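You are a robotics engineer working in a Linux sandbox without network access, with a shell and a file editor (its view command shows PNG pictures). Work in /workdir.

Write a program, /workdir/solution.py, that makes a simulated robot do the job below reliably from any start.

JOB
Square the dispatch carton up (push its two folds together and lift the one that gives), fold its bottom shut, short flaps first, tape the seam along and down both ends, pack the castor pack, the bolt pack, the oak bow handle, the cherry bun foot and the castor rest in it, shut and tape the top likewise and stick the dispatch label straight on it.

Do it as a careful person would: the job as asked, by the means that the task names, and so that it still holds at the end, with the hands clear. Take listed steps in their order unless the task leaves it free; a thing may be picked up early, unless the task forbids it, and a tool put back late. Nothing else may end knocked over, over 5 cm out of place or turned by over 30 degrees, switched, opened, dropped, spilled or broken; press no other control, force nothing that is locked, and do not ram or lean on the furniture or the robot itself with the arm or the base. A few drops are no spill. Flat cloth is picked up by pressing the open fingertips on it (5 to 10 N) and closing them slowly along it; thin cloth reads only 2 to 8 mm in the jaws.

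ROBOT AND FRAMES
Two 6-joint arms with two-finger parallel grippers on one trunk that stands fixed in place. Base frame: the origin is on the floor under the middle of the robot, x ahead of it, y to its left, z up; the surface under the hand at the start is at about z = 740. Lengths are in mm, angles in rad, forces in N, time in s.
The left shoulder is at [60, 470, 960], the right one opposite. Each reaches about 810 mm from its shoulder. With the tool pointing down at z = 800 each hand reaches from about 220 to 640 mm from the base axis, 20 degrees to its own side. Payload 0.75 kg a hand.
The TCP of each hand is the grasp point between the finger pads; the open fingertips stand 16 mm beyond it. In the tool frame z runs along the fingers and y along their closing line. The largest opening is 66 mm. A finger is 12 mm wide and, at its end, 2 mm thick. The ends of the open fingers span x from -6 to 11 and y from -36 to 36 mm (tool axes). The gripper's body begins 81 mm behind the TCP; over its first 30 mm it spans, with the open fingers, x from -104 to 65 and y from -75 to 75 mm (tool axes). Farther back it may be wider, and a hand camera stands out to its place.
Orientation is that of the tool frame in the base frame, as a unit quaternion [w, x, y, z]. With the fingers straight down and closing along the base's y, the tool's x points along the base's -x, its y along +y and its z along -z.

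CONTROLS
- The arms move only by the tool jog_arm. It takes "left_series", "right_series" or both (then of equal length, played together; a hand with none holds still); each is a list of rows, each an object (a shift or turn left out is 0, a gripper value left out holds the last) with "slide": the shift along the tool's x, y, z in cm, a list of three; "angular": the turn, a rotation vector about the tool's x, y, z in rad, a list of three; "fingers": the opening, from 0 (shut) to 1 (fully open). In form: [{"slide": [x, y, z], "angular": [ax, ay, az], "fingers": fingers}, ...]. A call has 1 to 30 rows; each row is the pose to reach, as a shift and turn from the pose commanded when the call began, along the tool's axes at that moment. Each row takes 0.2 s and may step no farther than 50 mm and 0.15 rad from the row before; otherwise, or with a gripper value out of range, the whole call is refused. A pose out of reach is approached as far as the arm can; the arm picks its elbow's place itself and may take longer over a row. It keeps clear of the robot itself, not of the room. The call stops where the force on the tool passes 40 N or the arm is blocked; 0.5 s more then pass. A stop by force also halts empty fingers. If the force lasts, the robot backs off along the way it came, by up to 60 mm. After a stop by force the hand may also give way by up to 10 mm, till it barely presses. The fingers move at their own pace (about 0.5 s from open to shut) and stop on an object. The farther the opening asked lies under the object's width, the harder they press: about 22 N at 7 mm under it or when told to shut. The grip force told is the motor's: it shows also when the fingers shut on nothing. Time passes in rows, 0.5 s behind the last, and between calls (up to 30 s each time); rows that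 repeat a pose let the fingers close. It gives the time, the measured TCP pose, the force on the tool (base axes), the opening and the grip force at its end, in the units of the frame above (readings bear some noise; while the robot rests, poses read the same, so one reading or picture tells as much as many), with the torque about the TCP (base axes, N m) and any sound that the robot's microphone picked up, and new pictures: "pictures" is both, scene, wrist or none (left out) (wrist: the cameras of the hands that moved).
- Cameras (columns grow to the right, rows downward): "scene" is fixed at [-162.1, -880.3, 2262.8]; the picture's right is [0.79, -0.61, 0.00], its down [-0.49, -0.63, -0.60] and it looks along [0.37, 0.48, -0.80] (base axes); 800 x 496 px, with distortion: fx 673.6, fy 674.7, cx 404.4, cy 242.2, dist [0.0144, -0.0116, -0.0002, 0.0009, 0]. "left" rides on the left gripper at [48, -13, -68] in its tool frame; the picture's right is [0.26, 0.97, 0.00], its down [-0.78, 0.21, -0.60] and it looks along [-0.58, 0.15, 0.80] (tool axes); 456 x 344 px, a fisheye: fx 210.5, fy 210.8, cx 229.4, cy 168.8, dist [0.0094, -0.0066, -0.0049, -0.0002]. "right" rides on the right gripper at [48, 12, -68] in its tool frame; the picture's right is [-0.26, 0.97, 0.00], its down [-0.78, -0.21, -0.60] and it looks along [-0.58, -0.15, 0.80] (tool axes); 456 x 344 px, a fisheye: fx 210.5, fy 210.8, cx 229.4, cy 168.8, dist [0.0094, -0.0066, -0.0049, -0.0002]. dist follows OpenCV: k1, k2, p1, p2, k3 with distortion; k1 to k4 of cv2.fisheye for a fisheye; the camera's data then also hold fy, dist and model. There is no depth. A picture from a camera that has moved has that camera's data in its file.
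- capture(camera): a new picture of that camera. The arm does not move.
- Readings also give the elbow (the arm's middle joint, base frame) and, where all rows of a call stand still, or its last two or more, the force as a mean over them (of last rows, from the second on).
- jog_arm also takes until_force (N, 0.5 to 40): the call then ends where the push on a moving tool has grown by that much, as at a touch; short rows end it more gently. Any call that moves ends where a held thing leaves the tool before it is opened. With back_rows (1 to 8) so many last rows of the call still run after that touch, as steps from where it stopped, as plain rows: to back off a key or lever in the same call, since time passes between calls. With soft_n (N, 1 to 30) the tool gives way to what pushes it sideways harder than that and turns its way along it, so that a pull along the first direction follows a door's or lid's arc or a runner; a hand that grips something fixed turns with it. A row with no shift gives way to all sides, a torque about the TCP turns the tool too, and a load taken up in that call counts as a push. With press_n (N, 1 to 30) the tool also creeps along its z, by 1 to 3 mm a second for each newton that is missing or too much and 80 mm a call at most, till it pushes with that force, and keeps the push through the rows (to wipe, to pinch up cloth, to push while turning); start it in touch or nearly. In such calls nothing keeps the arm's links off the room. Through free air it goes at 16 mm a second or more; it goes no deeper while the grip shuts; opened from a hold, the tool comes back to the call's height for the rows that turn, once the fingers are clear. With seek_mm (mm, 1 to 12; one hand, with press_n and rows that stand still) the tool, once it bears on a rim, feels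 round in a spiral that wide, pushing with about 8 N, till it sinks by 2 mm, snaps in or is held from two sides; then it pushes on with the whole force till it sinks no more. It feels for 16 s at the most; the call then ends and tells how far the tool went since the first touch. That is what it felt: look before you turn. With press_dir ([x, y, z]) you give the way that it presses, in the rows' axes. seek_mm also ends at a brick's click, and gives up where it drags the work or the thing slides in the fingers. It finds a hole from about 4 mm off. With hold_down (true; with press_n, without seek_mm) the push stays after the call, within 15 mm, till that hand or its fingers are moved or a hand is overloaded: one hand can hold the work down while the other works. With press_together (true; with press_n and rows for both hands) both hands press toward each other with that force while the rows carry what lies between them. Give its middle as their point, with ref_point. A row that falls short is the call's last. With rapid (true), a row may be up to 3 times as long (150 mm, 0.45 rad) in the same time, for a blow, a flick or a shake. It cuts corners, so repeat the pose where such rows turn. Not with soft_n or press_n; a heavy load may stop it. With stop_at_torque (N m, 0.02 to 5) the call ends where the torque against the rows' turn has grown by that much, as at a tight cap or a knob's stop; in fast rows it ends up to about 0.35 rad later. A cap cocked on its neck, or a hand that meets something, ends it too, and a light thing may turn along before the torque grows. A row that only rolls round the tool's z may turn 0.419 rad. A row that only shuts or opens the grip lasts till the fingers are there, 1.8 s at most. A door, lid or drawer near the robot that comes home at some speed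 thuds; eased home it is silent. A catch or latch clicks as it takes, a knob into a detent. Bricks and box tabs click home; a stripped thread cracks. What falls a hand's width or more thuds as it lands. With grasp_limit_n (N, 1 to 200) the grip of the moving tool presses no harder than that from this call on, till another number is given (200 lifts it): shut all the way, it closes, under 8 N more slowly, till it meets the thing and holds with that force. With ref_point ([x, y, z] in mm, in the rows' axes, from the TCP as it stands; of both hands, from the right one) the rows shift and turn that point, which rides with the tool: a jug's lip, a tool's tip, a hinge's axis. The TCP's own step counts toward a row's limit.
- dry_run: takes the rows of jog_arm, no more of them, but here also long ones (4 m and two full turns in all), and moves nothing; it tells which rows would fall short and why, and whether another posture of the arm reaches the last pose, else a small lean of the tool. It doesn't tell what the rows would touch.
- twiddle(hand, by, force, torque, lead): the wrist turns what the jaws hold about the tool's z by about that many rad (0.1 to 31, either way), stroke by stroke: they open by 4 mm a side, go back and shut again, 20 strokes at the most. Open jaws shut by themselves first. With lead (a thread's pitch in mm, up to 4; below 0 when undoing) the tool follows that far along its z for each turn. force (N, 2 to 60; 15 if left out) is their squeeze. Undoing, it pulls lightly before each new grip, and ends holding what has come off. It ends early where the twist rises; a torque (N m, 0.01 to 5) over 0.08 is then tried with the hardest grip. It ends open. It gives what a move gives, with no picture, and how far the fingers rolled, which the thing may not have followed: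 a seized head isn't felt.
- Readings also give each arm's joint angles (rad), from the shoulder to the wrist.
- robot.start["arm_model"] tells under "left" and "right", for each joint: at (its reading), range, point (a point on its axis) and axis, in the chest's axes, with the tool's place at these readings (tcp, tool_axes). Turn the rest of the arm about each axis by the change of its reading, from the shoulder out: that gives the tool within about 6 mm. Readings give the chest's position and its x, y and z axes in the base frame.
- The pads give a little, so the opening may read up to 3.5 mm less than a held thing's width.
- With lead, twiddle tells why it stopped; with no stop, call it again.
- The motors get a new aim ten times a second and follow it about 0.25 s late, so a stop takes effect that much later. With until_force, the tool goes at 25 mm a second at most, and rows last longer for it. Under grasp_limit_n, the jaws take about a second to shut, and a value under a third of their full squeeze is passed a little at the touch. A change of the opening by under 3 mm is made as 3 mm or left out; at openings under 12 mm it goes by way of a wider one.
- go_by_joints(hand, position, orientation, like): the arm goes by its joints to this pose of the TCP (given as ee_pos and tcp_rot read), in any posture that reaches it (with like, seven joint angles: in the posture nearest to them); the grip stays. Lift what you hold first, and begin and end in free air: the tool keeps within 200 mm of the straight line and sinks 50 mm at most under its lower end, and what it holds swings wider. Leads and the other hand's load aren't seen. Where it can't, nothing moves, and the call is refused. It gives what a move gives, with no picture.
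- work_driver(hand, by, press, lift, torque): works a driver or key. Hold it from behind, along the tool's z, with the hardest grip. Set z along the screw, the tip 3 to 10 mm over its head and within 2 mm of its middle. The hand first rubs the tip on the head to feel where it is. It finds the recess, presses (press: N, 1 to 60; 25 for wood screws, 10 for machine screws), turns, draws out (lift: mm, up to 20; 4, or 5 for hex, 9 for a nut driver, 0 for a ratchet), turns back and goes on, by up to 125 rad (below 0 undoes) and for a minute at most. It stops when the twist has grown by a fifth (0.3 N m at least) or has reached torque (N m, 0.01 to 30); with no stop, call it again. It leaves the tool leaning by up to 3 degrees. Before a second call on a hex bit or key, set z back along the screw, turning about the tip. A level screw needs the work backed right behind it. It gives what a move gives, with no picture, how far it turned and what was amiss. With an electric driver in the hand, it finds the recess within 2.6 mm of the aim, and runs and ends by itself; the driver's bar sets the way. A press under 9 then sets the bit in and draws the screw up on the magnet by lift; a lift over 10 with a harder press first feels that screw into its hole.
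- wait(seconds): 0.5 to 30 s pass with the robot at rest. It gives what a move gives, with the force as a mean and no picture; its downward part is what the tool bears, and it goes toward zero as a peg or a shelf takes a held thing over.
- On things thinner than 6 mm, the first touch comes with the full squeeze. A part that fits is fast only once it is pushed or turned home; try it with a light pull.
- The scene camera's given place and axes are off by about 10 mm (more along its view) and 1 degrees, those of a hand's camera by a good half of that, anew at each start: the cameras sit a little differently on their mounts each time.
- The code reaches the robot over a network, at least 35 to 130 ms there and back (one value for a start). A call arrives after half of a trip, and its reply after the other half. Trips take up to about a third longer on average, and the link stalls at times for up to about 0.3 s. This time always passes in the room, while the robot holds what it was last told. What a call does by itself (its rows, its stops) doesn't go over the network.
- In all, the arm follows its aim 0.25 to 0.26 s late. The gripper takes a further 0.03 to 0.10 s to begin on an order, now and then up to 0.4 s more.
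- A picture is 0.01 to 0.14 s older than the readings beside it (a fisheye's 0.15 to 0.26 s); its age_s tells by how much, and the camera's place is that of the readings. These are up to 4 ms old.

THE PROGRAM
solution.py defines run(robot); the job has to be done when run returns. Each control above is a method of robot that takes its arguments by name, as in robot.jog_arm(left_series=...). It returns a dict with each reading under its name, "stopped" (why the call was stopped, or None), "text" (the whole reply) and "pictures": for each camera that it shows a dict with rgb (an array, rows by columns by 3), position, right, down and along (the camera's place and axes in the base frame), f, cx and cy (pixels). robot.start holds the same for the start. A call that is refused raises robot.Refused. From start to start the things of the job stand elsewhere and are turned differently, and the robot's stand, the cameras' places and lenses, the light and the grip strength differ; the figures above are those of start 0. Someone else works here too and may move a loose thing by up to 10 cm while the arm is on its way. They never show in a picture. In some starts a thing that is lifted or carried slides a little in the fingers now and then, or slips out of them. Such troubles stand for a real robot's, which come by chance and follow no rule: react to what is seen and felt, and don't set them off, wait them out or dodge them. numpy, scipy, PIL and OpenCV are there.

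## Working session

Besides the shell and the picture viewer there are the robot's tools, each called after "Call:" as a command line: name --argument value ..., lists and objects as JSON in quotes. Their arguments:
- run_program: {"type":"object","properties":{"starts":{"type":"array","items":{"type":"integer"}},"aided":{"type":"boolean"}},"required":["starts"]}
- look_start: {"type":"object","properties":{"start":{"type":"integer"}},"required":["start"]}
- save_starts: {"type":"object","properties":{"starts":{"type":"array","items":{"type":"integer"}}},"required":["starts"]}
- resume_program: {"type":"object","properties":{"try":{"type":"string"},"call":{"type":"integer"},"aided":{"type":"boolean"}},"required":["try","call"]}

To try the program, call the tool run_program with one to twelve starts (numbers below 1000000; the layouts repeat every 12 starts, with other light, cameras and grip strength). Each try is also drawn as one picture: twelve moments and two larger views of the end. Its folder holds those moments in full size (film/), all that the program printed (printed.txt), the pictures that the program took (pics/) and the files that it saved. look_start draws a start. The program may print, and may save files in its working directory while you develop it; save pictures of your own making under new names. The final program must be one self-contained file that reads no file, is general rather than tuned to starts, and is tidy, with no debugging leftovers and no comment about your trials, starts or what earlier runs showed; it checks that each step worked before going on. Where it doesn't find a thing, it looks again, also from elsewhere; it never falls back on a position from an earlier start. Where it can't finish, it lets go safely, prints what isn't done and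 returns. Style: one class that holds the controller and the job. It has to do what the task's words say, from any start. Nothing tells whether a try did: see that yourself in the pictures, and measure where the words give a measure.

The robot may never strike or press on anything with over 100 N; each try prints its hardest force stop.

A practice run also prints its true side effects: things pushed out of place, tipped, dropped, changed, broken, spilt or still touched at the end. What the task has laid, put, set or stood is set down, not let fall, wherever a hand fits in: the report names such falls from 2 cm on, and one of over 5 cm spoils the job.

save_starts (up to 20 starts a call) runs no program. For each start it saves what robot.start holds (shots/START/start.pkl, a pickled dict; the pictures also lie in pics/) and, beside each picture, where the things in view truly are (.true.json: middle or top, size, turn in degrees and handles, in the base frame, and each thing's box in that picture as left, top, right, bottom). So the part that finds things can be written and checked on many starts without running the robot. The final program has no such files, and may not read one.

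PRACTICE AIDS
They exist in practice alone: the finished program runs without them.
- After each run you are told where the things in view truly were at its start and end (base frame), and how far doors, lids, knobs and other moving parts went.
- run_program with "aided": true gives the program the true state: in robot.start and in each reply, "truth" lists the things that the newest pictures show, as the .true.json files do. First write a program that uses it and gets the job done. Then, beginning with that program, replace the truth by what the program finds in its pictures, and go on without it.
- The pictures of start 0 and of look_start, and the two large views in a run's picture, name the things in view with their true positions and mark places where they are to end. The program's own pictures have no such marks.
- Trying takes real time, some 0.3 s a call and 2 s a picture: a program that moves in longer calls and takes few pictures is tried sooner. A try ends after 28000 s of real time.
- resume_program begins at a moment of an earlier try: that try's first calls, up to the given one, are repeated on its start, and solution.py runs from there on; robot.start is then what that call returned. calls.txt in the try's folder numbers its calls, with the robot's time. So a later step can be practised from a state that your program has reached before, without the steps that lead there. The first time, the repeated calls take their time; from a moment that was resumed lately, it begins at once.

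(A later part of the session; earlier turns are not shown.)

```bash
cd /workdir; cat dev/p2.py dev/p3.py
```

```text
    def seat(self, view, mount=None):
        """The camera in its tool's frame."""
        cam = dict(view, p=view["seat"][0], R=view["seat"][1])
        return nudged(cam, self.mount[view["hand"]] if mount is None else mount)

    def camera(self, view, offset=None, mount=None):
        """The camera in the base frame."""
        h = view["hand"]
        p, R = forward(h, view["q"] + (self.offset[h] if offset is None else offset))[:2]
        cam = self.seat(view, mount)
        return dict(cam, p=p + R @ cam["p"], R=R @ cam["R"])

    def clear_part(self, view):
        """The part of a picture that is inside the lens circle and not behind the fingers."""
        v, u = np.indices(view["rgb"].shape[:2])
        lit = np.hypot(u - view["cx"], v - view["cy"]) < 1.04 * view["f"]
        return (lit & ~fill(self.seat(view), finger_solids(view["opening"]), 3)).astype(float)

    # ------------------------------------------------------------ calibration

    def find_fingers(self, views):
        """Camera place in the tool, from the open fingers, which stay dark in all pictures."""
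        image = -gaussian_filter(np.max([v["rgb"][..., 0] for v in views], 0).astype(float), 0.6)
        cam, (P, T, N), mask = self.seat(views[0], np.zeros(6)), finger_edges(), np.ones_like(image)
        shifts = grid(*[np.arange(-16, 16.1, 2)] * 3)
        best = shifts[contrast(cam, image, mask, P[::3] - shifts[:, None], T[::3], N[::3], 3).argmax()]
        return resect(nudged(cam, np.r_[best, 0, 0, 0]), image, mask, (P, T, N), (6, 4, 2),
                      vec(5, 5, 5, 10, 10, 10))

    def find_flat(self, view):
        """Rough x, y and turn of the flat carton anywhere on the table."""
        cam, image, mask = self.camera(view), tinted(view["rgb"], TAN), self.clear_part(view)
        image = gaussian_filter(np.clip(image, 0, 110), 3)
        spots = grid(np.arange(250, 650, 12), np.arange(-200, 280, 12), [TABLE])
        best = []
        for turn in range(-48, 49, 6):
            P, T, N = placed([a[::3] for a in flat_edges()], 0, Rz(turn))
            score = contrast(cam, image, mask, P + spots[:, None], T, N, 6)
            best.append((score.max(), *spots[score.argmax()][:2], turn))
        return vec(*max(best)[1:])

    def sight_flat(self, view, flat):
        """The camera's pose as the flat carton shows it, in the carton's frame."""
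        cam, image, mask = self.camera(view), tinted(view["rgb"], TAN), self.clear_part(view)
        C = Rz(flat[2])
        cam.update(p=C.T @ (cam["p"] - vec(*flat[:2], TABLE)), R=C.T @ cam["R"])
        P, T, N = (a[::2] for a in flat_edges())
        turns = grid(*[np.arange(-175, 176, 35)] * 3)
        turned = np.einsum("kji,nj->kni", Rotation.from_rotvec(turns / 1000).as_matrix(), P - cam["p"])
        score = contrast(cam, gaussian_filter(np.clip(image, 0, 110), 2), mask, turned + cam["p"], T, N, 5)
        return max((resect(nudged(cam, np.r_[0, 0, 0, turns[k]]), image, mask, flat_edges(),
                           (12, 8, 4, 3), vec(15, 15, 15, 50, 50, 50)) for k in np.argsort(-score)[:3]),
                   key=lambda sight: sight[2])

    def adjust(self, fingers, sights, flat):
        """Joint zeros, camera mounts and the carton's place that suit all sightings best."""
        def whiten(information, spread):
            covariance = np.linalg.inv(information + 1e-6 * np.eye(6)) + np.diag(spread ** 2)
            return np.linalg.inv(np.linalg.cholesky(covariance))

        def miss(cam, seen, p=0, C=np.eye(3)):
            return np.r_[C.T @ (cam["p"] - p) - seen["p"], rotvec(C.T @ cam["R"] @ seen["R"].T) * 1000]

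        tips = {h: whiten(fingers[h][1], vec(0.7, 0.7, 0.7, 4, 4, 4)) for h in HANDS}
        weights = [whiten(sight[1], vec(2, 2, 2, 5, 5, 5)) for sight in sights]
        spread = np.tile(np.r_[np.radians([1.5, 1.2, 1.2, 3, 3, 3]) * 1000, 5, 5, 5, 10, 10, 10], 2)

        def errors(x):
            own = dict(zip(HANDS, x[:24].reshape(2, 2, 6)))
            out = [x[:24] / spread, (x[24:] - flat) / 500]
            out += [tips[h] @ miss(self.seat(fingers[h][0], own[h][1]), fingers[h][0]) for h in HANDS]
            for (seen, _, _), weight in zip(sights, weights):
                zeros, mount = own[seen["hand"]]
                out.append(weight @ miss(self.camera(seen, zeros / 1000, mount), seen,
                                        vec(*x[24:26], TABLE), Rz(x[26])))
            return np.concatenate(out)

        start = np.concatenate([np.r_[self.offset[h] * 1000, self.mount[h]] for h in HANDS] + [flat])
        fit = least_squares(errors, start, loss="soft_l1", f_scale=2, max_nfev=8, diff_step=None)
        for h, (zeros, mount) in zip(HANDS, fit.x[:24].reshape(2, 2, 6)):
            self.offset[h], self.mount[h] = zeros / 1000, mount
        return fit.x[24:], np.abs(fit.fun[39:]).reshape(-1, 6).max(1)

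    def calibrate_from(self, views):
        fingers = {h: self.find_fingers([v for v in views if v["hand"] == h]) for h in HANDS}
        flat, _ = self.adjust(fingers, [], np.zeros(3))
        flat, sights, misfit = self.find_flat(views[0]), [], [np.inf]
        for view in views:
            sight = self.sight_flat(view, flat)
            if sight[2] > 0.6:
                sights.append(sight)
                flat, misfit = self.adjust(fingers, sights, flat)
        if any(sum(s[0]["hand"] == h for s in sights) < 3 for h in HANDS) or np.median(misfit) > 3:
            return None
        return flat

    def calibrate(self):
        """Look at the flat carton from several sides: that gives its place and the arms' errors."""
        for h in HANDS:
            with suppress(Trouble):
                self.jump(h, self.posture(h, [(self.pose(h)[0] + 30 * Z, DOWN)])[1])
        target = vec(440, -40, TABLE)
        for higher in (0, 25, -20):
            views = []
            for pair in zip(VIEWS, VIEWS[::-1]):
                self.swing({h: [self.view_pose(h, target, vec(x, y * SIDE[h], z + higher), head * SIDE[h])]
                            for h, (x, y, z, head) in zip(HANDS, pair)}, hold=1)
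                views += [self.look(h) for h in HANDS]
                if len(views) == 2:
                    flat = self.find_flat(views[0])
                    target[:2] = np.clip(flat[:2] - 85 * Rz(flat[2])[:2, 1], (360, -100), (520, 10))
            flat = self.calibrate_from(views)
            if flat is not None:
                return flat
        raise Trouble("the flat carton was not found")


    # ------------------------------------------------------------ looking

    def sight(self, h):
        view = self.look(h)
        return dict(self.camera(view), mask=self.clear_part(view))

    def peek(self, target, eyes, up=15):
        """Pictures of a target from each hand's eye point, with the hand turned as suits its arm."""
        def pose(h):
            poses = [self.view_pose(h, target, eyes[h], head, up) for head in range(-135, 136, 15)]
            return max(poses, key=lambda pose: self.posture(h, [pose])[0] - 0.1 * pose[1][2, 2] + min(
                0, gap(pose[0] + HAND_OUTLINE @ pose[1].T, self.box, self.bulk) - 40) / 50)

        self.swing({h: [(*pose(h), self.goal[h][2] if self.holds(h) else FULL_OPEN)] for h in eyes}, hold=1)
        return [self.sight(h) for h in eyes]

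    def match_box(self, cams, roll, bends):
        """The pose at which the carton in a given state suits the pictures best, and how well."""
        def model(x):
            return carton(x, roll, bends)

        best = (np.r_[self.box, self.rack], 0)
        for span, turn in ((30, 8), (120, 32)):
            x = search(cams, model, np.r_[self.box, self.rack], TAN, span, np.linspace(-turn, turn, 9))
            x = search(cams, model, x, TAN, 18, (-4, -2, 0, 2, 4))
            loose = 0.1 if bends[0, 1] > 80 else 10
            best = max(best, fit(cams, model, x, TAN, vec(30, 30, 10, loose)), key=lambda b: b[1])
            if best[1] > 0.7:
                break
        self.showfit(cams, model, best)
        return best

    def expect(self, roll, end=0, bends=None):
        """Note the state that a step is about to give the carton; the next look has to confirm it."""
        self.former = self.former or (self.roll, self.bends.copy())
        self.roll = roll
        if bends:
            self.bends[end] = bends

    def fit_box(self, cams):
        """Bring what is known of the carton into line with pictures; tells whether they show it."""
        state = self.roll, self.bends
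        x, share = self.match_box(cams, *state)
        if self.former and share < 0.85:
            other, rival = self.match_box(cams, *self.former)
            if rival > share + 0.03:
                x, share, state = other, rival, self.former
        if share > 0.55:
            self.box, self.rack, (self.roll, self.bends), self.former = x[:3], x[3], state, None
        return share > 0.55

    def find_box(self):
        """Look at the carton with the empty hands; tells whether it is as and where it was expected."""
        box, roll, bends = self.box, self.roll, self.bends.copy()
        if self.gun_rest and self.holds("right"):
            self.swing({"right": [self.gun_rest[1]]})
        for back, side, high in ((70, 200, 170), (20, 260, 120), (120, 240, 200)):
            top = vec(*np.clip(self.box[:2], (350, -110), (480, 60)), TABLE + self.bulk[2])
            eyes = {h: top + vec(-back, side * SIDE[h], high) for h in HANDS if not self.holds(h)}
            if self.fit_box(self.peek(top - self.bulk[2] / 2 * Z, eyes)):
                return self.roll == roll and (self.bends == bends).all() and norm(self.box[:2] - box[:2]) < 22
        raise Trouble("the carton is not where and how it should be")

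    # ------------------------------------------------------------ squaring up

    def at_fold(self, y, z, lean, push=(0, 0), opening=0):
        """The right-hand fingertip on the line along which the flat carton is pushed."""
        C = Rz(self.flat[2])
        tip = vec(-25, y + opening / 2 * cosd(lean), z + opening / 2 * sind(lean))
        return at_tip(vec(*self.flat[:2], TABLE) + C @ tip, C @ Rx(lean) @ DOWN, opening, C @ vec(0, *push))

    def on_line(self, h):
        return (Rz(-self.flat[2]) @ (self.tip(h) - vec(*self.flat[:2], TABLE)))[1:]

    def look_for_flat(self, angles):
        for back, high in ((110, 1100), (60, 1060), (150, 1140)):
            middle = vec(*self.flat[:2], TABLE) - 60 * Rz(self.flat[2]) @ Y
            eyes = {h: vec(middle[0] - back, middle[1] + 190 * SIDE[h], high) for h in HANDS}
            cams = self.peek(middle, eyes)
            flat, share = max((self.locate(cams, flat_solids, np.r_[self.flat[:3], angle], TAN, 120, 24)
                               for angle in angles), key=lambda found: found[1])
            self.P('   flat', flat, share)
            if share > 0.65:
                self.flat = flat
                return
        raise Trouble("the carton was not found")

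    def make_room(self):
        """Rake the flat carton's right end nearer where the tape roll is in the right hand's way,
        or where that arm would be too soft to push."""
        h, roll = "right", gun_solids(self.find_gun())[0].mean(0)
        for _ in range(3):
            C, origin = Rz(self.flat[2]), vec(*self.flat[:2], TABLE)
            x, y, _ = C.T @ (roll - origin)
            far = max((82 - x) * (np.hypot(x + 25, min(0, y + 365)) < 66),
                      55 * (self.give(h, self.at_fold(-290, 8, 20), C @ Y) > 3))
            self.P('   roll', x, y, far)
            if not far:
                return
            R = leaning(self.flat[2] + 10, 22)
            ways = [at_tip(origin + C @ vec(along, -245, up), R, 0, (0, 0, -push)) for along, up, push in (
                (160, 110, 0), (160, 20, 0), (160, 2, 0), (155, 2, 2), (160 - far, 2, 2), (170 - far, 8, 0),
                (170 - far, 110, 0))]
            self.swing({h: ways})
            self.move({h: ways[1:]}, step=15)
            self.look_for_flat([2])

    def brace(self):
        """Set the left fingertip down behind the left fold, after easing aside what lies there."""
        at, high = self.at_fold, 100 + WIDTH * sind(self.flat[3])
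        for _ in range(3):
            self.swing({"left": [at(135, 100, -8), at(128, 0, -30)], "right": [at(-303, high, 20)]}, hold=1)
            flat, share = self.locate([self.sight(h) for h in HANDS], flat_solids, self.flat, TAN, 30, 0)
            self.P('   hover', flat - self.flat, share)
            if share > 0.3 and norm(flat[:2] - self.flat[:2]) < 14:
                break
            self.look_for_flat([self.flat[3]])
        if self.flat[3] < 8:
            self.move({"left": [at(112, 50, 12), at(112, 16, 12), at(138, 14, 12), at(142, 6, 12), at(172, 6, 12)],
                       "right": [at(-301, 20, 20)]}, step=20)
        self.move({"left": [at(134, 8, -14)]}, step=20)
        self.move({"left": [at(130, 4, -20), at(128, 2, -30), at(128, 0, -30, (0, -4))]}, step=8)
        if self.on_line("left")[1] > 6:
            raise Trouble("the left fingertip did not come down on the table")

    def break_folds(self, force, height):
        """Push the two folds together and lift the right one."""
        at = self.at_fold
        self.move({"right": [at(-300, 4, 20), at(-300, 2, 20), at(-300, 0, 20, (0, -4))]}, step=8)
        stop, low = self.on_line("left"), self.on_line("right")[1] + height
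        self.P('   table', self.on_line("left"), self.on_line("right"))
        self.move({"left": [at(*stop, -30, (0, -0.7 * force))], "right": [at(-300, low, 20)]}, step=10)
        fold = stop[0] - 413
        left, right = (min(share * force, 60 / self.give(h, self.goal[h], Rz(self.flat[2]) @ Y))
                       for h, share in zip(HANDS, (0.8, 1)))
        self.move({"left": [at(*stop, -30, (-left, -0.7 * force))],
                   "right": [at(fold, low, 20), at(fold, low, 20, (right, 0)),
                             at(fold + 2, 25, 16, (right, 1)), at(fold + 5, 45, 2, (right, 1))]}, step=8)
        self.show('lift'); self.P('   ', self.on_line("left"), self.on_line("right"))
        if self.on_line("left")[0] - self.on_line("right")[0] < 390 or self.on_line("right")[1] < 30:
            raise Trouble("the folds did not give")
        self.flat[:2] += Rz(self.flat[2])[:2, 1] * (self.on_line("left")[0] - 123)

        def raised(angle, push, lean):
            return at(-125 - WIDTH * cosd(angle), 7 + WIDTH * sind(angle), lean, (push, 0))

        self.move({"left": [at(123, stop[1], -30, (-8, -9))],
                   "right": [raised(25, 11, 15), raised(40, 9, 25)]}, step=15)
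        self.show('40'); self.P('   ', self.on_line("left"), self.on_line("right"))
        if not 360 < self.on_line("left")[0] - self.on_line("right")[0] < 388:
            raise Trouble("the fold did not come up")
        self.move({"left": [at(123, stop[1], -30, (-6, -8))], "right": [raised(55, 3, 30)]}, step=15)
        self.move({"left": [at(123, stop[1], -30, (-2, -4))],
                   "right": [raised(40, 2, 25), raised(20, 0, 15), at(-305, 70, 12), at(-305, 100, 12)]}, step=20)
        self.flat[3] = 15

    def bend_folds(self):
        """Hook the raised fold and take it over the top and well past square, for it springs back."""
        at, lean, first = self.at_fold, 12, self.flat[3] - 3
        low = self.on_line("left")[1]

        def hook(angle, push=(0, 0), slid=0, up=0, back=0):
            angle = max(angle, first)
            tipped = np.interp(angle, [110, 160], [lean, 0])
            hang = FULL_OPEN * sind(tipped)
            y = -LENGTH / 2 - WIDTH * cosd(angle) - BOARD * min(1, 1 / np.tan(np.radians(angle / 2)))
            y += hang * (np.tan(np.radians(tipped)) - np.tan(np.radians(max(0, angle - 90))))
            return at(y + slid - back, 7 + WIDTH * sind(angle) - hang + up, tipped, push, FULL_OPEN)

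        shift = max(range(0, -171, -10), key=lambda slid: -abs(self.flat[1] + slid + 70) / 1000 + min(
            self.posture("left", [at(123 + slid, 0, -42)])[0], self.posture("right", [hook(133, slid=slid)])[0]))
        self.move({"right": [hook(0, up=60, back=15), hook(0, back=15), hook(0)]}, step=20)
        self.move({"left": [at(123, low, -30, (-6, -6))],
                   "right": [hook(13, (8, 0)), hook(20, (8, 0)), hook(40, (7, 0)), hook(55, (6, -1))]}, step=15)
        self.show('hook55')
        self.move({"left": [at(123, low + 4, -30, (-4, 0))], "right": [hook(58, (4, -3))]}, step=8)
        slides = [(62, 0.4 * shift), (70, 0.8 * shift), (80, 0.95 * shift), (90, shift)]
        self.move({"left": [at(123 + slid, low + 4, -30 if angle < 75 else -42, (-4, 0)) for angle, slid in slides],
                   "right": [hook(angle, (4, -3), slid) for angle, slid in slides]}, step=15)
        self.move({"right": [hook(90, (2, -8), shift)]}, step=15)
        self.show('90')
        self.move({"left": [at(150 + shift, 30, -42), at(210 + shift, 100, -42), at(200, 150, -30)]})
        self.move({"right": [hook(angle, (0, -5), shift) for angle in np.linspace(90, 133, 6)]}, step=20)
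        self.show('133')
        self.call("wait", seconds=15)
        self.move({"right": [hook(angle, (0, -2), shift) for angle in (125, 115, 105, 97)]
                   + [hook(95, slid=shift, up=40, back=15), hook(95, slid=shift - 60, up=70)]}, step=25)
        self.flat[:2] += Rz(self.flat[2])[:2, 1] * shift

    def square_up(self):
        self.flat = np.r_[self.calibrate(), 2]
        self.make_room()
        for force, height in ((20, 8), (23, 6), (23, 10), (21, 7), (23, 8)):
            try:
                self.brace()
                if self.flat[3] < 8:
                    self.break_folds(force, height)
                self.bend_folds()
                self.box, self.roll = self.flat[:3] + (0, 0, 90), 90
                self.find_box()
                if abs(self.rack) < 12:
                    return
            except Trouble as trouble:
                self.P('  !!', trouble)
                self.draw_back()
            self.roll = None
            self.look_for_flat((2, 16, 45, 75))
        raise Trouble("the carton did not stay square")
```

```bash
cd /workdir; cat dev/p4.py dev/p5.py
```

```text
    # ------------------------------------------------------------ carrying the carton

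    def both(self, *ways, **options):
        """Move through waypoints that are each given for the same hands."""
        return self.move({h: [w[h] for w in ways] for h in ways[0]}, **options)

    def carry(self, stages, spot, tilt, opening, force=7):
        """Press both hands on the end walls, at a spot (across, up), and take the carton through
        stages (middle, heading, roll about the seam, push downward)."""
        def hand(h, spin, stage, force=0, out=0, up=0):
            middle, head, roll, down = stage
            a, b, c = (Rz(head) @ Rx(roll)).T
            inward = -SIDE[h] * a
            R = axes(inward * cosd(tilt) + c * sind(tilt), spin * np.cross(c, inward))
            if not opening:
                R = Rz(min(0, 110 - head)) @ R
            tip = middle - inward * (LENGTH / 2 + 3 + out) + spot[0] * b + spot[1] * c + up * Z
            return at_tip(tip, R, opening, force * inward - down * Z)

        def route(h, spin):
            return [hand(h, spin, stages[0], out=35, up=50)] + [hand(h, spin, stage) for stage in stages]

        def merit(h, spin):
            lowest = min((p + HAND_OUTLINE @ R.T)[:, 2].min() for p, R, *_ in route(h, spin))
            return self.posture(h, route(h, spin))[0] + min(0, lowest - TABLE - 55) / 100

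        def hands(stage, **how):
            return {h: hand(h, spins[h], stage, **how) for h in HANDS}

        spins = {h: max((1, -1), key=lambda spin: merit(h, spin)) for h in HANDS}
        self.swing({h: route(h, spins[h]) for h in HANDS})
        self.both(hands(stages[0], out=20))
        self.both(hands(stages[0]), hands(stages[0], force=force), step=10)
        if (abs(norm((self.tip("left") - self.tip("right"))[:2]) - LENGTH - 2 * BOARD) > 16
                or max(self.pose(h)[0][2] - self.goal[h][0][2] for h in HANDS) > 20):
            raise Trouble("the hands did not meet the carton's ends")
        if stages[-1][2] != self.roll:
            self.expect(stages[-1][2] % 360)
        self.both(*[hands(stage, force=force) for stage in stages[1:-1]], step=25)
        self.both(hands(stages[-1], force=force), step=8)
        self.box = vec(*stages[-1][0][:2], stages[-1][1])
        self.both(hands(stages[-1]), hands(stages[-1], out=15), hands(stages[-1], out=30, up=40), step=15)

    def blend(self, place, k, height):
        """Middle and heading of the carton a part of the way to another place."""
        x, y, head = self.box + k * (place - self.box)
        return vec(x, y, TABLE + height), head

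    def tumble(self):
        """Tip the carton a quarter turn away from the robot, over an edge that stays on the
        table, and bring it back to MIDDLE."""
        start = self.roll
        edge, spot, tilt = {90: (vec(0, -88, REACH), (52, 0), 8), 180: (vec(0, 88, REACH), (-52, 0), 8),
                            270: (vec(0, 88, -53), (-52, 42), -14)}[start]
        pivot = vec(440, MIDDLE[1], TABLE)
        arc = [(pivot - Rz(90) @ Rx(roll) @ edge, 90, roll) for roll in range(start, start + 91, 10)]
        before, after = arc[0][0][2] - TABLE, arc[-1][0][2] - TABLE
        stages = [(*self.blend(vec(*arc[0][0][:2], 90), k, before + up), start, 0)
                  for k, up in ((0, 0), (0, 8), (0.5, 8), (1, 8))]
        stages += [(*stage, 1.5) for stage in arc]
        stages += [(vec(x, MIDDLE[1], TABLE + after + up), 90, start + 90, 0)
                   for x, up in ((arc[-1][0][0], 6), (MIDDLE[0], 6), (MIDDLE[0], 0))]
        self.carry(stages, spot, tilt, 44)
        self.find_box()

    def turn_to(self, roll):
        for _ in range(6):
            if self.roll == roll:
                return
            self.insist(self.tumble)
        raise Trouble("the carton could not be turned over")

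    def shift(self, place):
        """Slide the standing carton to another place."""
        spot, tilt = (-22, 8) if self.roll else (38, -14)
        stages = [(*self.blend(place, k, CENTRE_HEIGHT[self.roll] + up), self.roll, 0)
                  for k, up in ((0, 0), (0, 8), (0.33, 8), (0.67, 8), (1, 8), (1, 0))]
        self.carry(stages, (0, spot), tilt, 0)
        self.find_box()

    def is_at(self, place, slack=20):
        return norm(self.box[:2] - place[:2]) < slack and abs(self.box[2] - place[2]) < slack / 2.5

    def bring_to(self, place):
        for _ in range(4):
            if self.is_at(place):
                return
            self.insist(self.shift, place)
        raise Trouble("the carton could not be moved")

    # ------------------------------------------------------------ flaps

    def finger(self, point, R, opening=0, push=(0, 0, 0)):
        """Fingertips at a point of the standing carton's frame (along, across, up)."""
        S = Rz(self.box[2])
        return at_tip(vec(*self.box[:2], TABLE) + S @ vec(*point), S @ R, opening, S @ vec(*push))

    def fold_short_flaps(self):
        """Take both short flaps well past level, so that they spring back to it."""
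        def at(angle, out=0, up=0, force=1):
            radius = np.interp(angle, [0, 90], [60, 48])
            along = LENGTH / 2 - radius * sind(angle) + 6 * cosd(angle) + out
            high = self.rim - 4 + radius * cosd(angle) + 6 * sind(angle) + up
            push = force * min(3.5, angle / 14)
            lean = np.interp(angle, [0, 90, 140, 160], [42, 32, 15, 3])
            return {h: self.finger((SIDE[h] * along, 0, high), leaning(90 + 90 * SIDE[h], lean, -135 * SIDE[h]), 0,
                                   (-SIDE[h] * push * cosd(angle), 0, -push * sind(angle))) for h in HANDS}

        self.bring_to(MIDDLE)
        ways = [at(0, 35)] + [at(angle) for angle in range(0, 161, 10)]
        self.swing({h: [w[h] for w in ways] for h in HANDS})
        self.both(*ways[1:], step=15)
        self.call("wait", seconds=6)
        depth = max(self.on_box(self.tip(h))[2] for h in HANDS)
        self.show('140 depth %.0f' % depth)
        self.both(at(115, force=0.5), at(90, 0, 10, 0), at(90, 20, 35, 0), at(90, 90, 110, 0), step=25)
        self.bends[self.upper, 0] = 89
        if not self.find_box() or depth > -25:
            raise Trouble("the short flaps were not creased")

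    def fold_long_flaps(self):
        """The right hand holds the carton by one long flap while the left creases the other, and
        the left holds it down while the right creases its own."""
        def at(h, inward, up, angle=0, push=0):
            R = leaning(-90, 35, 90) if h == "right" else Rx(18) @ leaning(180, 30)
            return self.finger((SIDE[h] * 18, SIDE[h] * (inward - WIDTH / 2), self.rim + up), R, 0,
                               push * vec(0, SIDE[h] * cosd(angle), -sind(angle)))

        def hold(up, opening):
            return self.finger((-25, WIDTH / 2 + 2, self.rim + 58 + up), leaning(0, 0, 180), opening)

        def crease(h):
            for way in ((8, 66, 10, 3), (28, 64, 27, 3.7), (45, 53, 45, 3.7), (57, 38, 60, 3.7), (61, 22, 75, 4)):
                self.move({h: [at(h, *way)]}, step=15)
                self.make_up(h)
            self.move({h: [at(h, 60, 6, 90, 5), at(h, 60, 5, 90, 11)]}, step=10)
            self.show('flat %.0f' % self.on_box(self.tip(h))[2])
            if not -12 < self.on_box(self.tip(h))[2] < 16:
                raise Trouble("a long flap did not come down flat")

        self.bring_to(BENCH)
        self.swing({"left": [at("left", -30, 125), at("left", 60, 5)], "right": [hold(70, 50), at("right", 60, 5)]})
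        self.move({"left": [at("left", -25, 66)], "right": [hold(0, 50)]})
        self.grip({"right": 0}, 4)
        self.expect(self.roll, self.upper, (89, 52))
        crease("left")
        self.move({"right": [hold(0, 30)] * 2 + [hold(45, 30), at("right", -35, 110), at("right", -25, 66)]})
        crease("right")
        self.call("wait", seconds=3)
        self.trim = {h: np.zeros(6) for h in HANDS}
        self.move({h: [at(h, 55, 10, 90, 3), at(h, 35, 45), at(h, 0, 110)] for h in HANDS}, step=20)
        if not self.find_box():
            raise Trouble("the long flaps were not creased")

    # ------------------------------------------------------------ taping

    def locate(self, cams, model, x, tint, span, turn):
        """Pose of a thing on the table within a span and a turn from x, and how well it fits."""
        if self.roll is not None:
            cams = [dict(cam, mask=cam["mask"] * ~fill(cam, self.solids, 5)) for cam in cams]
        if span > 40:
            x = search(cams, model, x, tint, span, np.arange(-turn, turn + 1, 8))
        x = search(cams, model, x, tint, 30, range(-8, 9, 4))
        return fit(cams, model, x, tint, vec(20, 20, 10, 10)[:len(x)], (8, 4, 3), 5)

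    def find_thing(self, name, model, tint, places):
        """Look for a thing of the table's right part at one place after the other."""
        for x, y in places:
            eye = vec(np.clip(x - 40, 330, 500), y, 1090)
            cams = self.peek(vec(x, y, TABLE + 40), {"right": eye}, 18)
            spot, share = max((self.locate(cams, model, vec(x + ahead, y, 0), tint, 120, 48)
                               for ahead in (-70, 70)), key=lambda found: found[1])
            self.P('   find', name, spot, share)
            if share > 0.65:
                return spot
        raise Trouble(f"the {name} was not found")

    def find_gun(self):
        return self.find_thing("tape gun", gun_solids, TAN, ((450, -350), (540, -330), (380, -400), (480, -480)))

    def gun_grasp(self, gun):
        """The pose that holds the gun's handle where it lies, and the one well above it."""
        p = vec(*gun[:2], TABLE + 31)
        above = vec(p[0], min(p[1], -365), p[2] + 200)
        options = [[(point, leaning(gun[2] + turn, 33, 180)) for point in (p, above)] for turn in (0, -4, 4, -8, 8)]
        return max(options, key=lambda ways: min(0.03, self.posture("right", ways)[2]))

    def take_gun(self):
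        h, gun = "right", self.find_gun()
        (p, R), above = self.gun_grasp(gun)
        self.swing({h: [(p + 130 * Z - 30 * X, R, 50), (p, R), above]}, hold=1)
        for up in (60, 0):
            seen, share = self.locate([self.sight(h)], gun_solids, gun, TAN, 30, 0)
            self.P('   near', seen - gun, share)
            if share < 0.45 or norm(seen[:2] - gun[:2]) > 15:
                raise Trouble("the tape gun is not where it was")
            if up:
                gun = seen
                (p, R), above = self.gun_grasp(gun)
            self.move({h: [(p + up * (Z - X / 3), R)]}, step=20)
        self.grip({h: 0}, 4)
        if abs(self.width(h) - HANDLE) > 5:
            self.grip({h: 50})
            raise Trouble("the tape gun's handle was missed")
        self.gun_rest = self.gun_rest or ((p, R), above)
        self.load[h] = (5.5, R.T @ Rz(gun[2]) @ vec(55, 20, 0))
        self.hold_gun_at(vec(0, -2, 55, 0))
        self.move({h: [(p + 30 * Z, R)]}, step=8)
        self.move({h: [above]}, step=15)
        self.measure_gun()

    @staticmethod
    def gun_in_tool(x):
        """Place and axes of the gripped gun: x tells how far it has slid ahead and across, and its
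        angles to the fingers and to their pads."""
        A = Ry(x[2]) @ np.column_stack([Z, -Y, X]) @ Rz(x[3])
        return A @ vec(x[0], 0, x[1]), A

    def hold_gun_at(self, x):
        p, A = self.gun_in_tool(x)
        self.gun, self.gun_grip = (p + A @ ROLLER, A), x
        self.contact["right"], self.carried["right"] = self.gun[0], p + GUN_OUTLINE @ A.T

    def measure_gun(self, sideways_only=False):
        """See by the hub of its roll how the gun sits in the fingers, in which it swivels easily."""
        def model(x):
            p, A = self.gun_in_tool(x)
            return [p + HUB @ A.T]

        if self.width("right") < HANDLE / 2:
            raise Trouble("the tape gun has slipped out")
        view = self.look("right")
        cam = dict(self.seat(view), mask=self.clear_part(view))
        for turn in ((0, 0), (0, -7), (0, 7), (-10, 0), (10, 0), (-20, 0), (20, 0)):
            x, share = fit([cam], model, self.gun_grip + (0, 0, *turn), RED, vec(1, 1, 5, 2), (20, 10, 5), 3)
            if share > 0.8:
                self.hold_gun_at(np.where((1, 0, 0, 1), self.gun_grip, x) if sideways_only else x)
                break
        self.P('   in hand', x, '%.2f' % share); self.showgun('measured')

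    def put_gun_back(self):
        h, ((p, R), above) = "right", self.gun_rest
        self.swing({h: [above, (p, R)]})
        self.move({h: [(p + 40 * Z, R)]}, step=20)
        self.move({h: [(p, R)]}, step=8)
        self.forget_load(h)
        self.grip({h: 0}, 2)
        self.grip({h: 50})
        self.gun_rest = None
        self.move({h: [(p + 40 * Z - 14 * X, R), (p + 150 * Z - 30 * X, R)]}, step=20)

    def roller(self, along, up, lean, push=(0, 0)):
        """The gun with its roller over the seam; it leans forward and pushes (along, up)."""
        roller, A = self.gun
        S = Rz(self.box[2])
        R = S @ Rz(180) @ Ry(-lean) @ np.column_stack([-Z, X, -Y]) @ A.T
        p = vec(*self.box[:2], TABLE) + S @ vec(along, 0, self.rim + up)
        return p - R @ roller, R, 0, S @ vec(push[0], 0, push[1])

    def roller_at(self):
        """Where the roller is: along the seam, across it and over it."""
        p, R = self.pose("right")
        return self.on_box(p + R @ self.gun[0])

    def tape(self):
        """Up one end, along the seam and down the other end, where leaning the gun back cuts."""
        def astride(up, push=0):
            return self.finger((45 + up / 5, 0, self.rim + 6 + up), leaning(180, 33), FULL_OPEN, (0, 0, -push))

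        def aside(up, push=0):
            return self.finger((45, -62, self.rim + 4 + up), Rx(35) @ leaning(180, 25), 0, (0, 0, -push))

        def roll(*ways, step=10, look=False):
            if look:
                self.measure_gun(sideways_only=True)
            self.move({"right": [self.roller(*way) for way in ways]}, step=step)
            self.showgun(ways[-1])

        def course():
            return [self.roller(*way) for way in (
                (-200, 0, -35), (-135, -60, -35), (-120, 16, -5), (-60, 13, 20), (60, 13, 25), (140, -5, 62),
                (135, -48, 62), (185, 30, 35))]

        if abs(self.gun_grip[2] - 55) > 12 or self.posture("right", course())[2] < -0.03:
            raise Trouble("the tape gun sits badly in the hand")
        self.swing({"left": [astride(85), astride(0), aside(0)]})
        self.move({"left": [astride(50)]})
        self.make_up("left")
        self.move({"left": [astride(30, 2), astride(0, 9), astride(0, 14)]}, step=10)
        self.P('   astride %.0f' % self.on_box(self.tip("left"))[2])
        if not -10 < self.on_box(self.tip("left"))[2] < 20:
            raise Trouble("the flaps could not be held down")
        self.expect(self.roll, self.upper, (90, 90))
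        self.swing({"right": course()})
        self.measure_gun()
        roll((-160, -56, -35), step=20)
        roll((-135, -54, -35), (-135, -52, -35, (8, 1)))
        roll((-135, -45, -35, (8, 3)), (-135, -6, -25, (7, 3)))
        roll((-134, 12, -15, (3, 3)), (-124, 16, -5, (2, -1)), (-114, 13, 5, (2, -8)),
             (-95, 13, 15, (2, -14)), (-65, 13, 20, (2, -14)), look=True)
        self.move({"left": [astride(0), astride(20), aside(25), aside(5)]}, step=20)
        self.move({"left": [aside(0, 4), aside(0, 15)]}, step=10)
        roll((0, 13, 22, (2, -14)), (20, 13, 23, (2, -14)), step=15, look=True)
        roll((60, 13, 25, (2, -13)), (100, 13, 35, (2, -11)), step=15, look=True)
        top = self.roller_at()[2]
        roll((114, 13, 48, (2, -7)), (126, 12, 56, (2, -5)), (135, 4, 62, (1, -4)), (136, -8, 62, (-1, -3)), look=True)
        for lead in (8, 16, 24, 32):
            if self.roller_at()[2] > top - 14:
                roll((136 + lead, -10, 62, (-1, -3)))
        roll((136, -9, 62, (-1, -3)), (135, -12, 62, (-9, -2)), (135, -50, 62, (-9, -2)), look=True)
        before = len(self.heard)
        roll((135, -52, 48, (-7, -1)), (135, -53, 42, (-7, -1)), (136, -55, 36, (-6, -1)))
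        roll((165, -50, 35), (185, 30, 35), step=20)
        self.trim["left"] = np.zeros(6)
        self.move({"left": [aside(0), aside(30), aside(120)]}, step=25)
        if "snap" not in self.heard[before:]:
            raise Trouble("the tape was not cut")

    def bare_spots(self):
        """How many spots along the seam and down both ends do not show the tape's colour."""
        S, top = Rz(self.box[2]), vec(*self.box[:2], TABLE + self.rim)
        cams = self.peek(top - 20 * Z, {h: top + S @ vec(215 * SIDE[h], 40, 130) for h in HANDS})
        cams += self.peek(top, {"left": top + S @ vec(50, 40, 220)})
        self.fit_box(cams)
        S, top, end = Rz(self.box[2]), vec(*self.box[:2], TABLE + self.rim), LENGTH / 2 + BOARD
        spots = [(along, 0, BOARD) for along in range(-105, 106, 15)]
        spots += [(side * end, 0, up) for side in (-1, 1) for up in (-14, -24, -34)]
        spots, glow = vec(*spots), 0
        rows = top + (spots[:, None] + np.outer((-45, -8, 8, 45), Y)) @ S.T
        for cam in cams:
            uv, eye = project(cam, rows), S.T @ (cam["p"] - top)
            red, blue = (sample(tinted(cam["rgb"], tint), uv) for tint in (X, Z))
            colour = (red - blue) / (red + blue + 1)
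            seen = (sample(cam["mask"], uv, 0) > 0).all(1) & ((spots[:, 2] > 0) | (spots[:, 0] * eye[0] > 0))
            glow = np.maximum(glow, seen * (colour[:, 1:3].min(1) - colour[:, ::3].mean(1)))
        self.P('   glow', (glow * 100).astype(int))
        return int(np.sum(glow < 0.08))
```

```bash
cd /workdir; cat dev/p6.py dev/p7.py dev/p8.py
```

```text
    # ------------------------------------------------------------ packing

    def fit_item(self, cams, item, x, span):
        def model(x):
            return lying(item.shape, x)

        middle = vec(*x[:2], TABLE + item.size[2] / 2)
        cams = [cam for cam in cams if sample(cam["mask"], project(cam, middle[None]))[0] > 0.5] or cams
        x = search(cams, model, x, item.tint, span, [0] if item.round else range(0, 180, 12))
        x, share = fit(cams, model, x, item.tint, vec(20, 20, 0.1 if item.round else 20), (6, 3), 4)
        return x, share - 0.1 / len(cams) ** 2

    def spot_item(self, cams, item):
        """The place on the table that looks most like an item, and how well it fits."""
        spots = grid(np.arange(200, 800, 8), np.arange(-150, 620, 8), [TABLE + 25])
        spots = spots[[gap(spot[None], self.box, self.bulk) > 15 for spot in spots]]
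        ring, score = lathe((item.size[0] / 2 + 14, 0))[::2], 0
        for cam in cams:
            image = tinted(cam["rgb"], item.tint, 2)
            around = np.percentile(sample(image, project(cam, spots[:, None] + ring)), 65, axis=1)
            score = np.maximum(score, sample(image * cam["mask"], project(cam, spots)) - np.maximum(around, 0))
        found = [(None, 0)]
        while len(found) < 9 and score.max() > 22:
            peak = spots[score.argmax()]
            score[np.linalg.norm(spots - peak, axis=1) < 45] = 0
            found.append(self.fit_item(cams, item, np.r_[peak[:2], 0], item.size[0] / 2))
        self.cands = sorted(found, key=lambda f: -f[1])[:3]
        return max(found, key=lambda f: f[1])

    def survey(self, items):
        """Look over the table's left part till the first of these items is found."""
        cams = []
        for target, eye in (((430, 330), (390, 330, 1100)), ((600, 260), (500, 260, 1080)),
                            ((350, 250), (330, 300, 1060)), ((480, 450), (420, 430, 1080)),
                            ((620, 80), (500, 180, 1100)), ((250, 120), (280, 220, 1080))):
            cam, = self.peek(vec(*target, TABLE), {"left": vec(*eye)}, 18)
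            cams.append(dict(cam, mask=cam["mask"] * ~fill(cam, self.solids, 5)))
            if len(cams) < 2:
                continue
            for item in items:
                spot, share = self.spot_item(cams, item)
                self.spots[item.name] = spot if share > 0.62 - 0.03 * len(cams) else None
            if self.spots[items[0].name] is not None:
                return

    def best_grasp(self, item, spot):
        """How good the best grasp of an item is, its two poses above and round the item, and where
        the middle of the item's underside then lies in the tool."""
        high = 10 + min(12, item.size[2] / 3)
        others = [(self.spots[other.name], other.size * (0.5, 0.5, 1)) for other in ITEMS
                  if other is not item and self.spots.get(other.name) is not None]
        options = []
        for head in spot[2] + np.arange(0, 360, 20 if item.round else 180):
            for side in (0,) if item.round else (0, -12, 12):
                R = Rz(head) @ Rx(side) @ leaning(0, item.lean)
                p = vec(*spot[:2], TABLE + high) - 6 * R[:, 2]
                ways, hand = [(p - 75 * R[:, 2], R), (p, R)], p + HAND_OUTLINE @ R.T
                room = min([20, gap(hand, self.box, self.bulk), *(gap(hand, *other) for other in others)])
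                merit = self.posture("left", ways)[0]
                options.append((merit - abs(side) / 200 + (room - 20) / 100, merit > 0.03, ways))
        _, possible, ways = max(options, key=lambda option: option[0] + option[1])
        return possible, ways, 6 * Z - high * leaning(0, item.lean)[2]

    def pull_closer(self, item, spot, far):
        """Bring an item from the edge of the reach to where the hand can take it from above: a pack
        that lies crosswise is raked by its far edge, anything else is gripped."""
        h, out = "left", heading(spot[:2] - shoulder("left")[:2])
        askew = 0 if item.round else wrap(spot[2] - out, 180)
        rake = item.size[1] > 30 and abs(askew) > 50
        turn = wrap(askew + 90, 180) if rake else askew - np.clip(askew, -30, 30) * (item.size[1] < 30)
        ahead, back = Rz(out + turn) @ X, -far * Rz(out) @ X
        tip = vec(*spot[:2], TABLE + 12) + rake * (ahead * (item.size[1] / 2 + 4) + (item.size[2] - 12) * Z)
        for lean in range(12, 41, 2):
            R = Rz(out + turn) @ Rx(-min(10, lean - 12) * sind(turn)) @ leaning(0, lean)
            if self.posture(h, [at_tip(tip + 45 * Z, R), at_tip(tip, R)])[0] > 0.05:
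                break
        self.P('pull', item.name, rake, lean, turn, far)
        opening, push = (36, -4 * Z) if rake else (FULL_OPEN, None)
        self.swing({h: [at_tip(tip + 90 * Z - 25 * ahead, R, opening), at_tip(tip, R), at_tip(tip + back, R)]})
        self.move({h: [at_tip(tip + 45 * Z, R)]}, step=20)
        self.move({h: [at_tip(tip, R, opening, push)]}, step=12)
        if not rake:
            self.grip({h: 0}, 4)
        self.move({h: [at_tip(tip + back, R, None, push)]}, step=12)
        self.grip({h: opening})
        self.move({h: [at_tip(tip + back + 90 * Z, R)]}, step=20)
        return spot + back

    def pick(self, item):
        """Take an item from the table."""
        h, spot = "left", self.spots[item.name]
        for _ in range(5):
            possible, ways, _ = self.best_grasp(item, spot)
            if not possible:
                home = unit(shoulder(h) * (1, 1, 0) - spot * (1, 1, 0))
                far = next((far for far in range(10, 200, 10) if self.best_grasp(item, spot + far * home)[0]), 150)
                spot = self.pull_closer(item, spot, far + 15)
                continue
            self.swing({h: [(*ways[0], FULL_OPEN), ways[1]]}, hold=1)
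            before = spot
            spot, share = self.fit_item([self.sight(h)], item, spot, 36)
            if share < 0.45:
                raise Trouble(f"the {item.name} is not where it was")
            possible, (above, (p, R)), sole = self.best_grasp(item, spot)
            if possible and norm(spot[:2] - before[:2]) < 15 and norm(rotvec(R @ self.goal[h][1].T)) < 1:
                break
        else:
            raise Trouble(f"the {item.name} is out of reach")
        self.move({h: [above, (p, R)]}, step=15)
        self.grip({h: 0}, 4)
        self.P('   grip %.1f' % self.width(h), self.pose(h)[0] - p)
        if abs(self.width(h) - item.grip) > 7 or self.pose(h)[0][2] > p[2] + 8:
            self.grip({h: FULL_OPEN})
            raise Trouble(f"the {item.name} was not gripped properly")
        self.carried[h] = sole + grid([-55, 55], [-25, 25], [0])
        self.move({h: [(p + 60 * Z, R)]}, step=15)

    def stow(self, item):
        """Set the held item down in the carton."""
        h, (along, across, base), half = "left", item.place, item.size[1] / 2
        sole = self.carried[h].mean(0)
        rail = vec(0, 0, -96) - sole
        tilt = min(range(36), key=lambda t: abs(norm(rail) * sind(t) + half * (1 - cosd(t)) - abs(across)))

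        def way(k, up, opening=0):
            R = Rx(k * tilt * np.sign(across)) @ leaning(180, 24 + k * (item.lean - 24))
            bottom = vec(k * along, -(R @ rail)[1], FLOOR + base + half * sind(tilt) + up)
            return self.finger(bottom + R @ (TIP * Z - sole), R, opening)

        over = self.rim + FLAP + 20 - base
        p, R = self.goal[h][:2]
        home = shoulder(h)[:2] - p[:2]
        self.move({h: [(vec(*(p[:2] + unit(home) * max(0, norm(home) - 480)), way(0, over)[0][2]), R)]}, step=25)
        if not self.fit_box([self.sight("right")]):
            self.find_box()
        self.swing({h: [way(0, over), way(1, 0)]})
        self.move({h: [way(1, 95 - base)]}, step=15)
        self.make_up(h)
        self.move({h: [way(1, 20), way(1, -3)]}, step=10)
        self.P('   down', self.pose(h)[0] - self.goal[h][0])
        if self.width(h) < 6:
            raise Trouble(f"the {item.name} has slipped out")
        opening = min(FULL_OPEN, self.width(h) + 12)
        self.grip({h: opening})
        self.forget_load(h)
        self.move({h: [way(1, 50, opening), way(1, 95 - base, opening), way(0, over, opening)]}, step=15)
        self.trim[h] = np.zeros(6)
        self.P(self.n, item.name, IT(self))

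    def pack_first(self, items):
        """Pack the first of the items that are left; one that slips out over the carton is in it."""
        h, item, inside = "left", items[0], False
        for attempt in range(6):
            try:
                if not self.holds(h):
                    if attempt or self.spots.get(item.name) is None:
                        self.survey(items)
                    if self.spots[item.name] is None:
                        break
                    self.pick(item)
                self.stow(item)
                inside = True
                break
            except Trouble as trouble:
                self.P('  !!', trouble)
                inside = gap(self.tip(h)[None], self.box, self.bulk + 100 * Z) < 0
                self.draw_back()
                if self.width(h) < 6:
                    self.forget_load(h)
                self.find_box()
        if not inside or self.holds(h):
            raise Trouble(f"the {item.name} could not be packed")
        self.spots[item.name] = None

    def pack(self):
        self.bring_to(MIDDLE)
        for k in range(len(ITEMS)):
            self.pack_first(ITEMS[k:])
        self.find_box()

    # ------------------------------------------------------------ the label

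    def find_label(self):
        spot = self.find_thing("label", label_solids, WHITE, ((540, -500), (660, -460), (420, -530), (560, -390)))
        eye = vec(min(spot[0] - 70, 620), spot[1], 1010)
        cams = self.peek(vec(*spot[:2], LABEL_HEIGHT), {"right": eye}, 18)
        closer, share = self.locate(cams, label_solids, spot, WHITE, 30, 0)
        self.P('   near', closer, share)
        return closer if share > 0.65 else spot

    @staticmethod
    def peeling(spot, roll):
        """The way to pinch the end of the label that sticks out of its feeder, and to peel it off."""
        ahead, R = Rz(spot[2]) @ X, leaning(spot[2], np.interp(spot[0], (430, 450), (51, 62)), roll)
        tip = vec(*spot[:2], LABEL_HEIGHT) - (LABEL[0] / 2 - PINCH) * ahead
        return [at_tip(tip + along * ahead + up * Z, R, opening) for along, up, opening in (
            (-32, 70, 36), (-25, 7, 36), (0, 4, 36), (4, 16, 0), (50, 85, 0), (50, 150, 0))]

    def laying(self, roll):
        """The way to lay the label down from its free end on, and to draw the fingers off it."""
        return [self.finger((along, LABEL_ACROSS, self.rim + up), leaning(0, 58, roll), opening)
                for along, up, opening in ((-12, 100, 0), (-12, 68, 0), (-25, 51, 0), (-35, 32, 0),
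                                           (-41, 11, 0), (-43, 11, 9), (-85, 16, 9), (-100, 70, 9))]

    def take_label(self):
        h, spot = "right", self.find_label()
        roll = max((90, -90), key=lambda roll: min(
            self.posture(h, way)[0] for way in (self.peeling(spot, roll), self.laying(roll))))
        ways = self.peeling(spot, roll)
        self.swing({h: ways})
        self.move({h: ways[1:2]}, step=20)
        self.make_up(h, (1, 1, 1))
        self.move({h: ways[2:3]}, step=10)
        self.grip({h: 0}, 4); LB(self, 'shut')
        self.move({h: ways[3:]}, step=10)
        self.trim[h] = np.zeros(6)
        self.carried[h], self.label_roll = grid([-38, 38], [-30, 30], [TIP + 80]), roll

    def dab(self, along, up=0, push=0, opening=0):
        return self.finger((along, LABEL_ACROSS, self.rim + 5 + up), leaning(180, 36), opening, (0, 0, -push))

    def dabs(self, spots, opening):
        return [self.dab(along, *way, opening) for along in spots for way in ((12, 0), (0, 0), (0, 8), (0, 0), (12, 0))]

    def lay_label(self):
        """The left hand presses the free end down and holds it while the right one lets go."""
        dab, ways = self.dab, self.laying(self.label_roll)
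        self.swing({"right": ways, "left": [dab(90, 90), dab(30), dab(-45)]})
        self.make_up("right", (1, 1, 1)); LB(self, 'over'); self.look('left'); self.look('right')
        self.move({"right": ways[1:5]}, step=10); LB(self, 'lay')
        self.move({"left": [dab(40, 25)]}, step=20)
        self.make_up("left")
        self.move({"left": self.dabs((45, 25), 0) + [dab(5, 15), dab(5), dab(5, 0, 8)]}, step=12); LB(self, 'pressed')
        self.label_laid = True
        self.forget_load("right")
        self.grip({"right": 9})
        self.move({"right": ways[5:]}, step=10); LB(self, 'off')
        self.move({"left": [dab(5), dab(5, 30)]}, step=12)

    def rub_label(self):
        ways = self.dabs((-15, -32, -48), 0) + self.dabs((-48, -24, 0, 24, 48), 54) + [self.dab(60, 90, 0, 54)]
        self.swing({"left": [self.dab(5, 30), self.dab(-48), self.dab(48)]})
        self.move({"left": ways}, step=12); LB(self, 'wiped')
        self.trim = {h: np.zeros(6) for h in HANDS}

    def label_skew(self):
        """By how many degrees the label on the carton lies askew."""
        def model(x):
            return lying([block(*LABEL, 0.5)], x, TABLE + self.rim + BOARD)

        self.find_box()
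        place = self.finger((0, LABEL_ACROSS, self.rim), DOWN)[0] - TIP * Z
        cams = self.peek(place, {"left": place + vec(-20, 60, 210)})
        x = search(cams, model, np.r_[place[:2], self.box[2]], WHITE, 60, range(-40, 41, 8))
        x, share = fit(cams, model, x, WHITE, vec(20, 20, 10), (8, 4, 3), 5)
        self.P('   label', self.on_box(np.r_[x[:2], 0]), x[2] - self.box[2], share)
        if share < 0.5:
            self.label_laid = False
            raise Trouble("the label is not on the carton")
        return abs(x[2] - self.box[2])

    # ------------------------------------------------------------ the job

    def shut(self):
        """Fold the upper end of the standing carton shut, short flaps first."""
        self.insist(self.fold_short_flaps)
        self.insist(self.fold_long_flaps)

    def lay_tape(self):
        self.return_gun()
        self.bring_to(BENCH)
        self.take_gun()
        self.find_box()
        if not self.is_at(BENCH, 40):
            raise Trouble("the carton has moved")
        self.tape()

    def return_gun(self):
        if not self.gun_rest:
            return
        if self.width("right") < HANDLE / 2 or not self.holds("right"):
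            self.forget_load("right")
            self.take_gun()
        self.swing({"right": [self.gun_rest[1]]}, hold=1)
        self.measure_gun()
        self.put_gun_back()

    def seal(self):
        """Tape the upper end, and go over it again where that has left gaps."""
        for _ in range(3):
            self.insist(self.lay_tape, tries=4)
            self.insist(self.return_gun)
            if not self.insist(self.bare_spots):
                return
            self.P('  !! bare')
            self.find_box()
        raise Trouble("the tape has gaps")

    def close_bottom(self):
        self.turn_to(180)
        self.shut()

    def turn_over(self):
        self.bring_to(MIDDLE)
        self.turn_to(0)

    def put_label_on(self):
        if not self.holds("right"):
            self.bring_to(DESK)
        if not self.label_laid:
            if not self.holds("right"):
                self.take_label()
            self.find_box()
            self.lay_label()
        self.rub_label()
        return self.label_skew()

    def label(self):
        if self.insist(self.put_label_on) > 8:
            raise Trouble("the label lies askew")

    def let_go(self):
        """Put down what the hands hold, as well as can be, and take them clear."""
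        self.draw_back()
        try:
            if self.gun_rest and self.width("right") > HANDLE / 2:
                self.put_gun_back()
            if self.holds("left"):
                sole, R = self.carried["left"].mean(0), leaning(0, 12)
                ways = [(vec(400, 330, TABLE + up) - R @ sole, R) for up in (150, 0)]
                self.swing({"left": ways})
                self.move({"left": ways[1:]}, step=10)
            self.grip({h: FULL_OPEN for h in HANDS})
        except Trouble:
            pass
        self.draw_back()

    def run(self):
        steps = (("square the carton up", self.square_up), ("fold its bottom shut", self.close_bottom),
                 ("tape the bottom", self.seal), ("stand it upright", self.turn_over), ("pack it", self.pack),
                 ("fold its top shut", self.shut), ("tape the top", self.seal), ("label it", self.label))
        for k, (_, step) in enumerate(steps):
            try:
                step()
            except Trouble as trouble:
                self.let_go()
                print(f"Stopped because {trouble}. Not done: {', '.join(name for name, _ in steps[k:])}.")
                return
        print("The carton is packed, taped and labelled.")
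```

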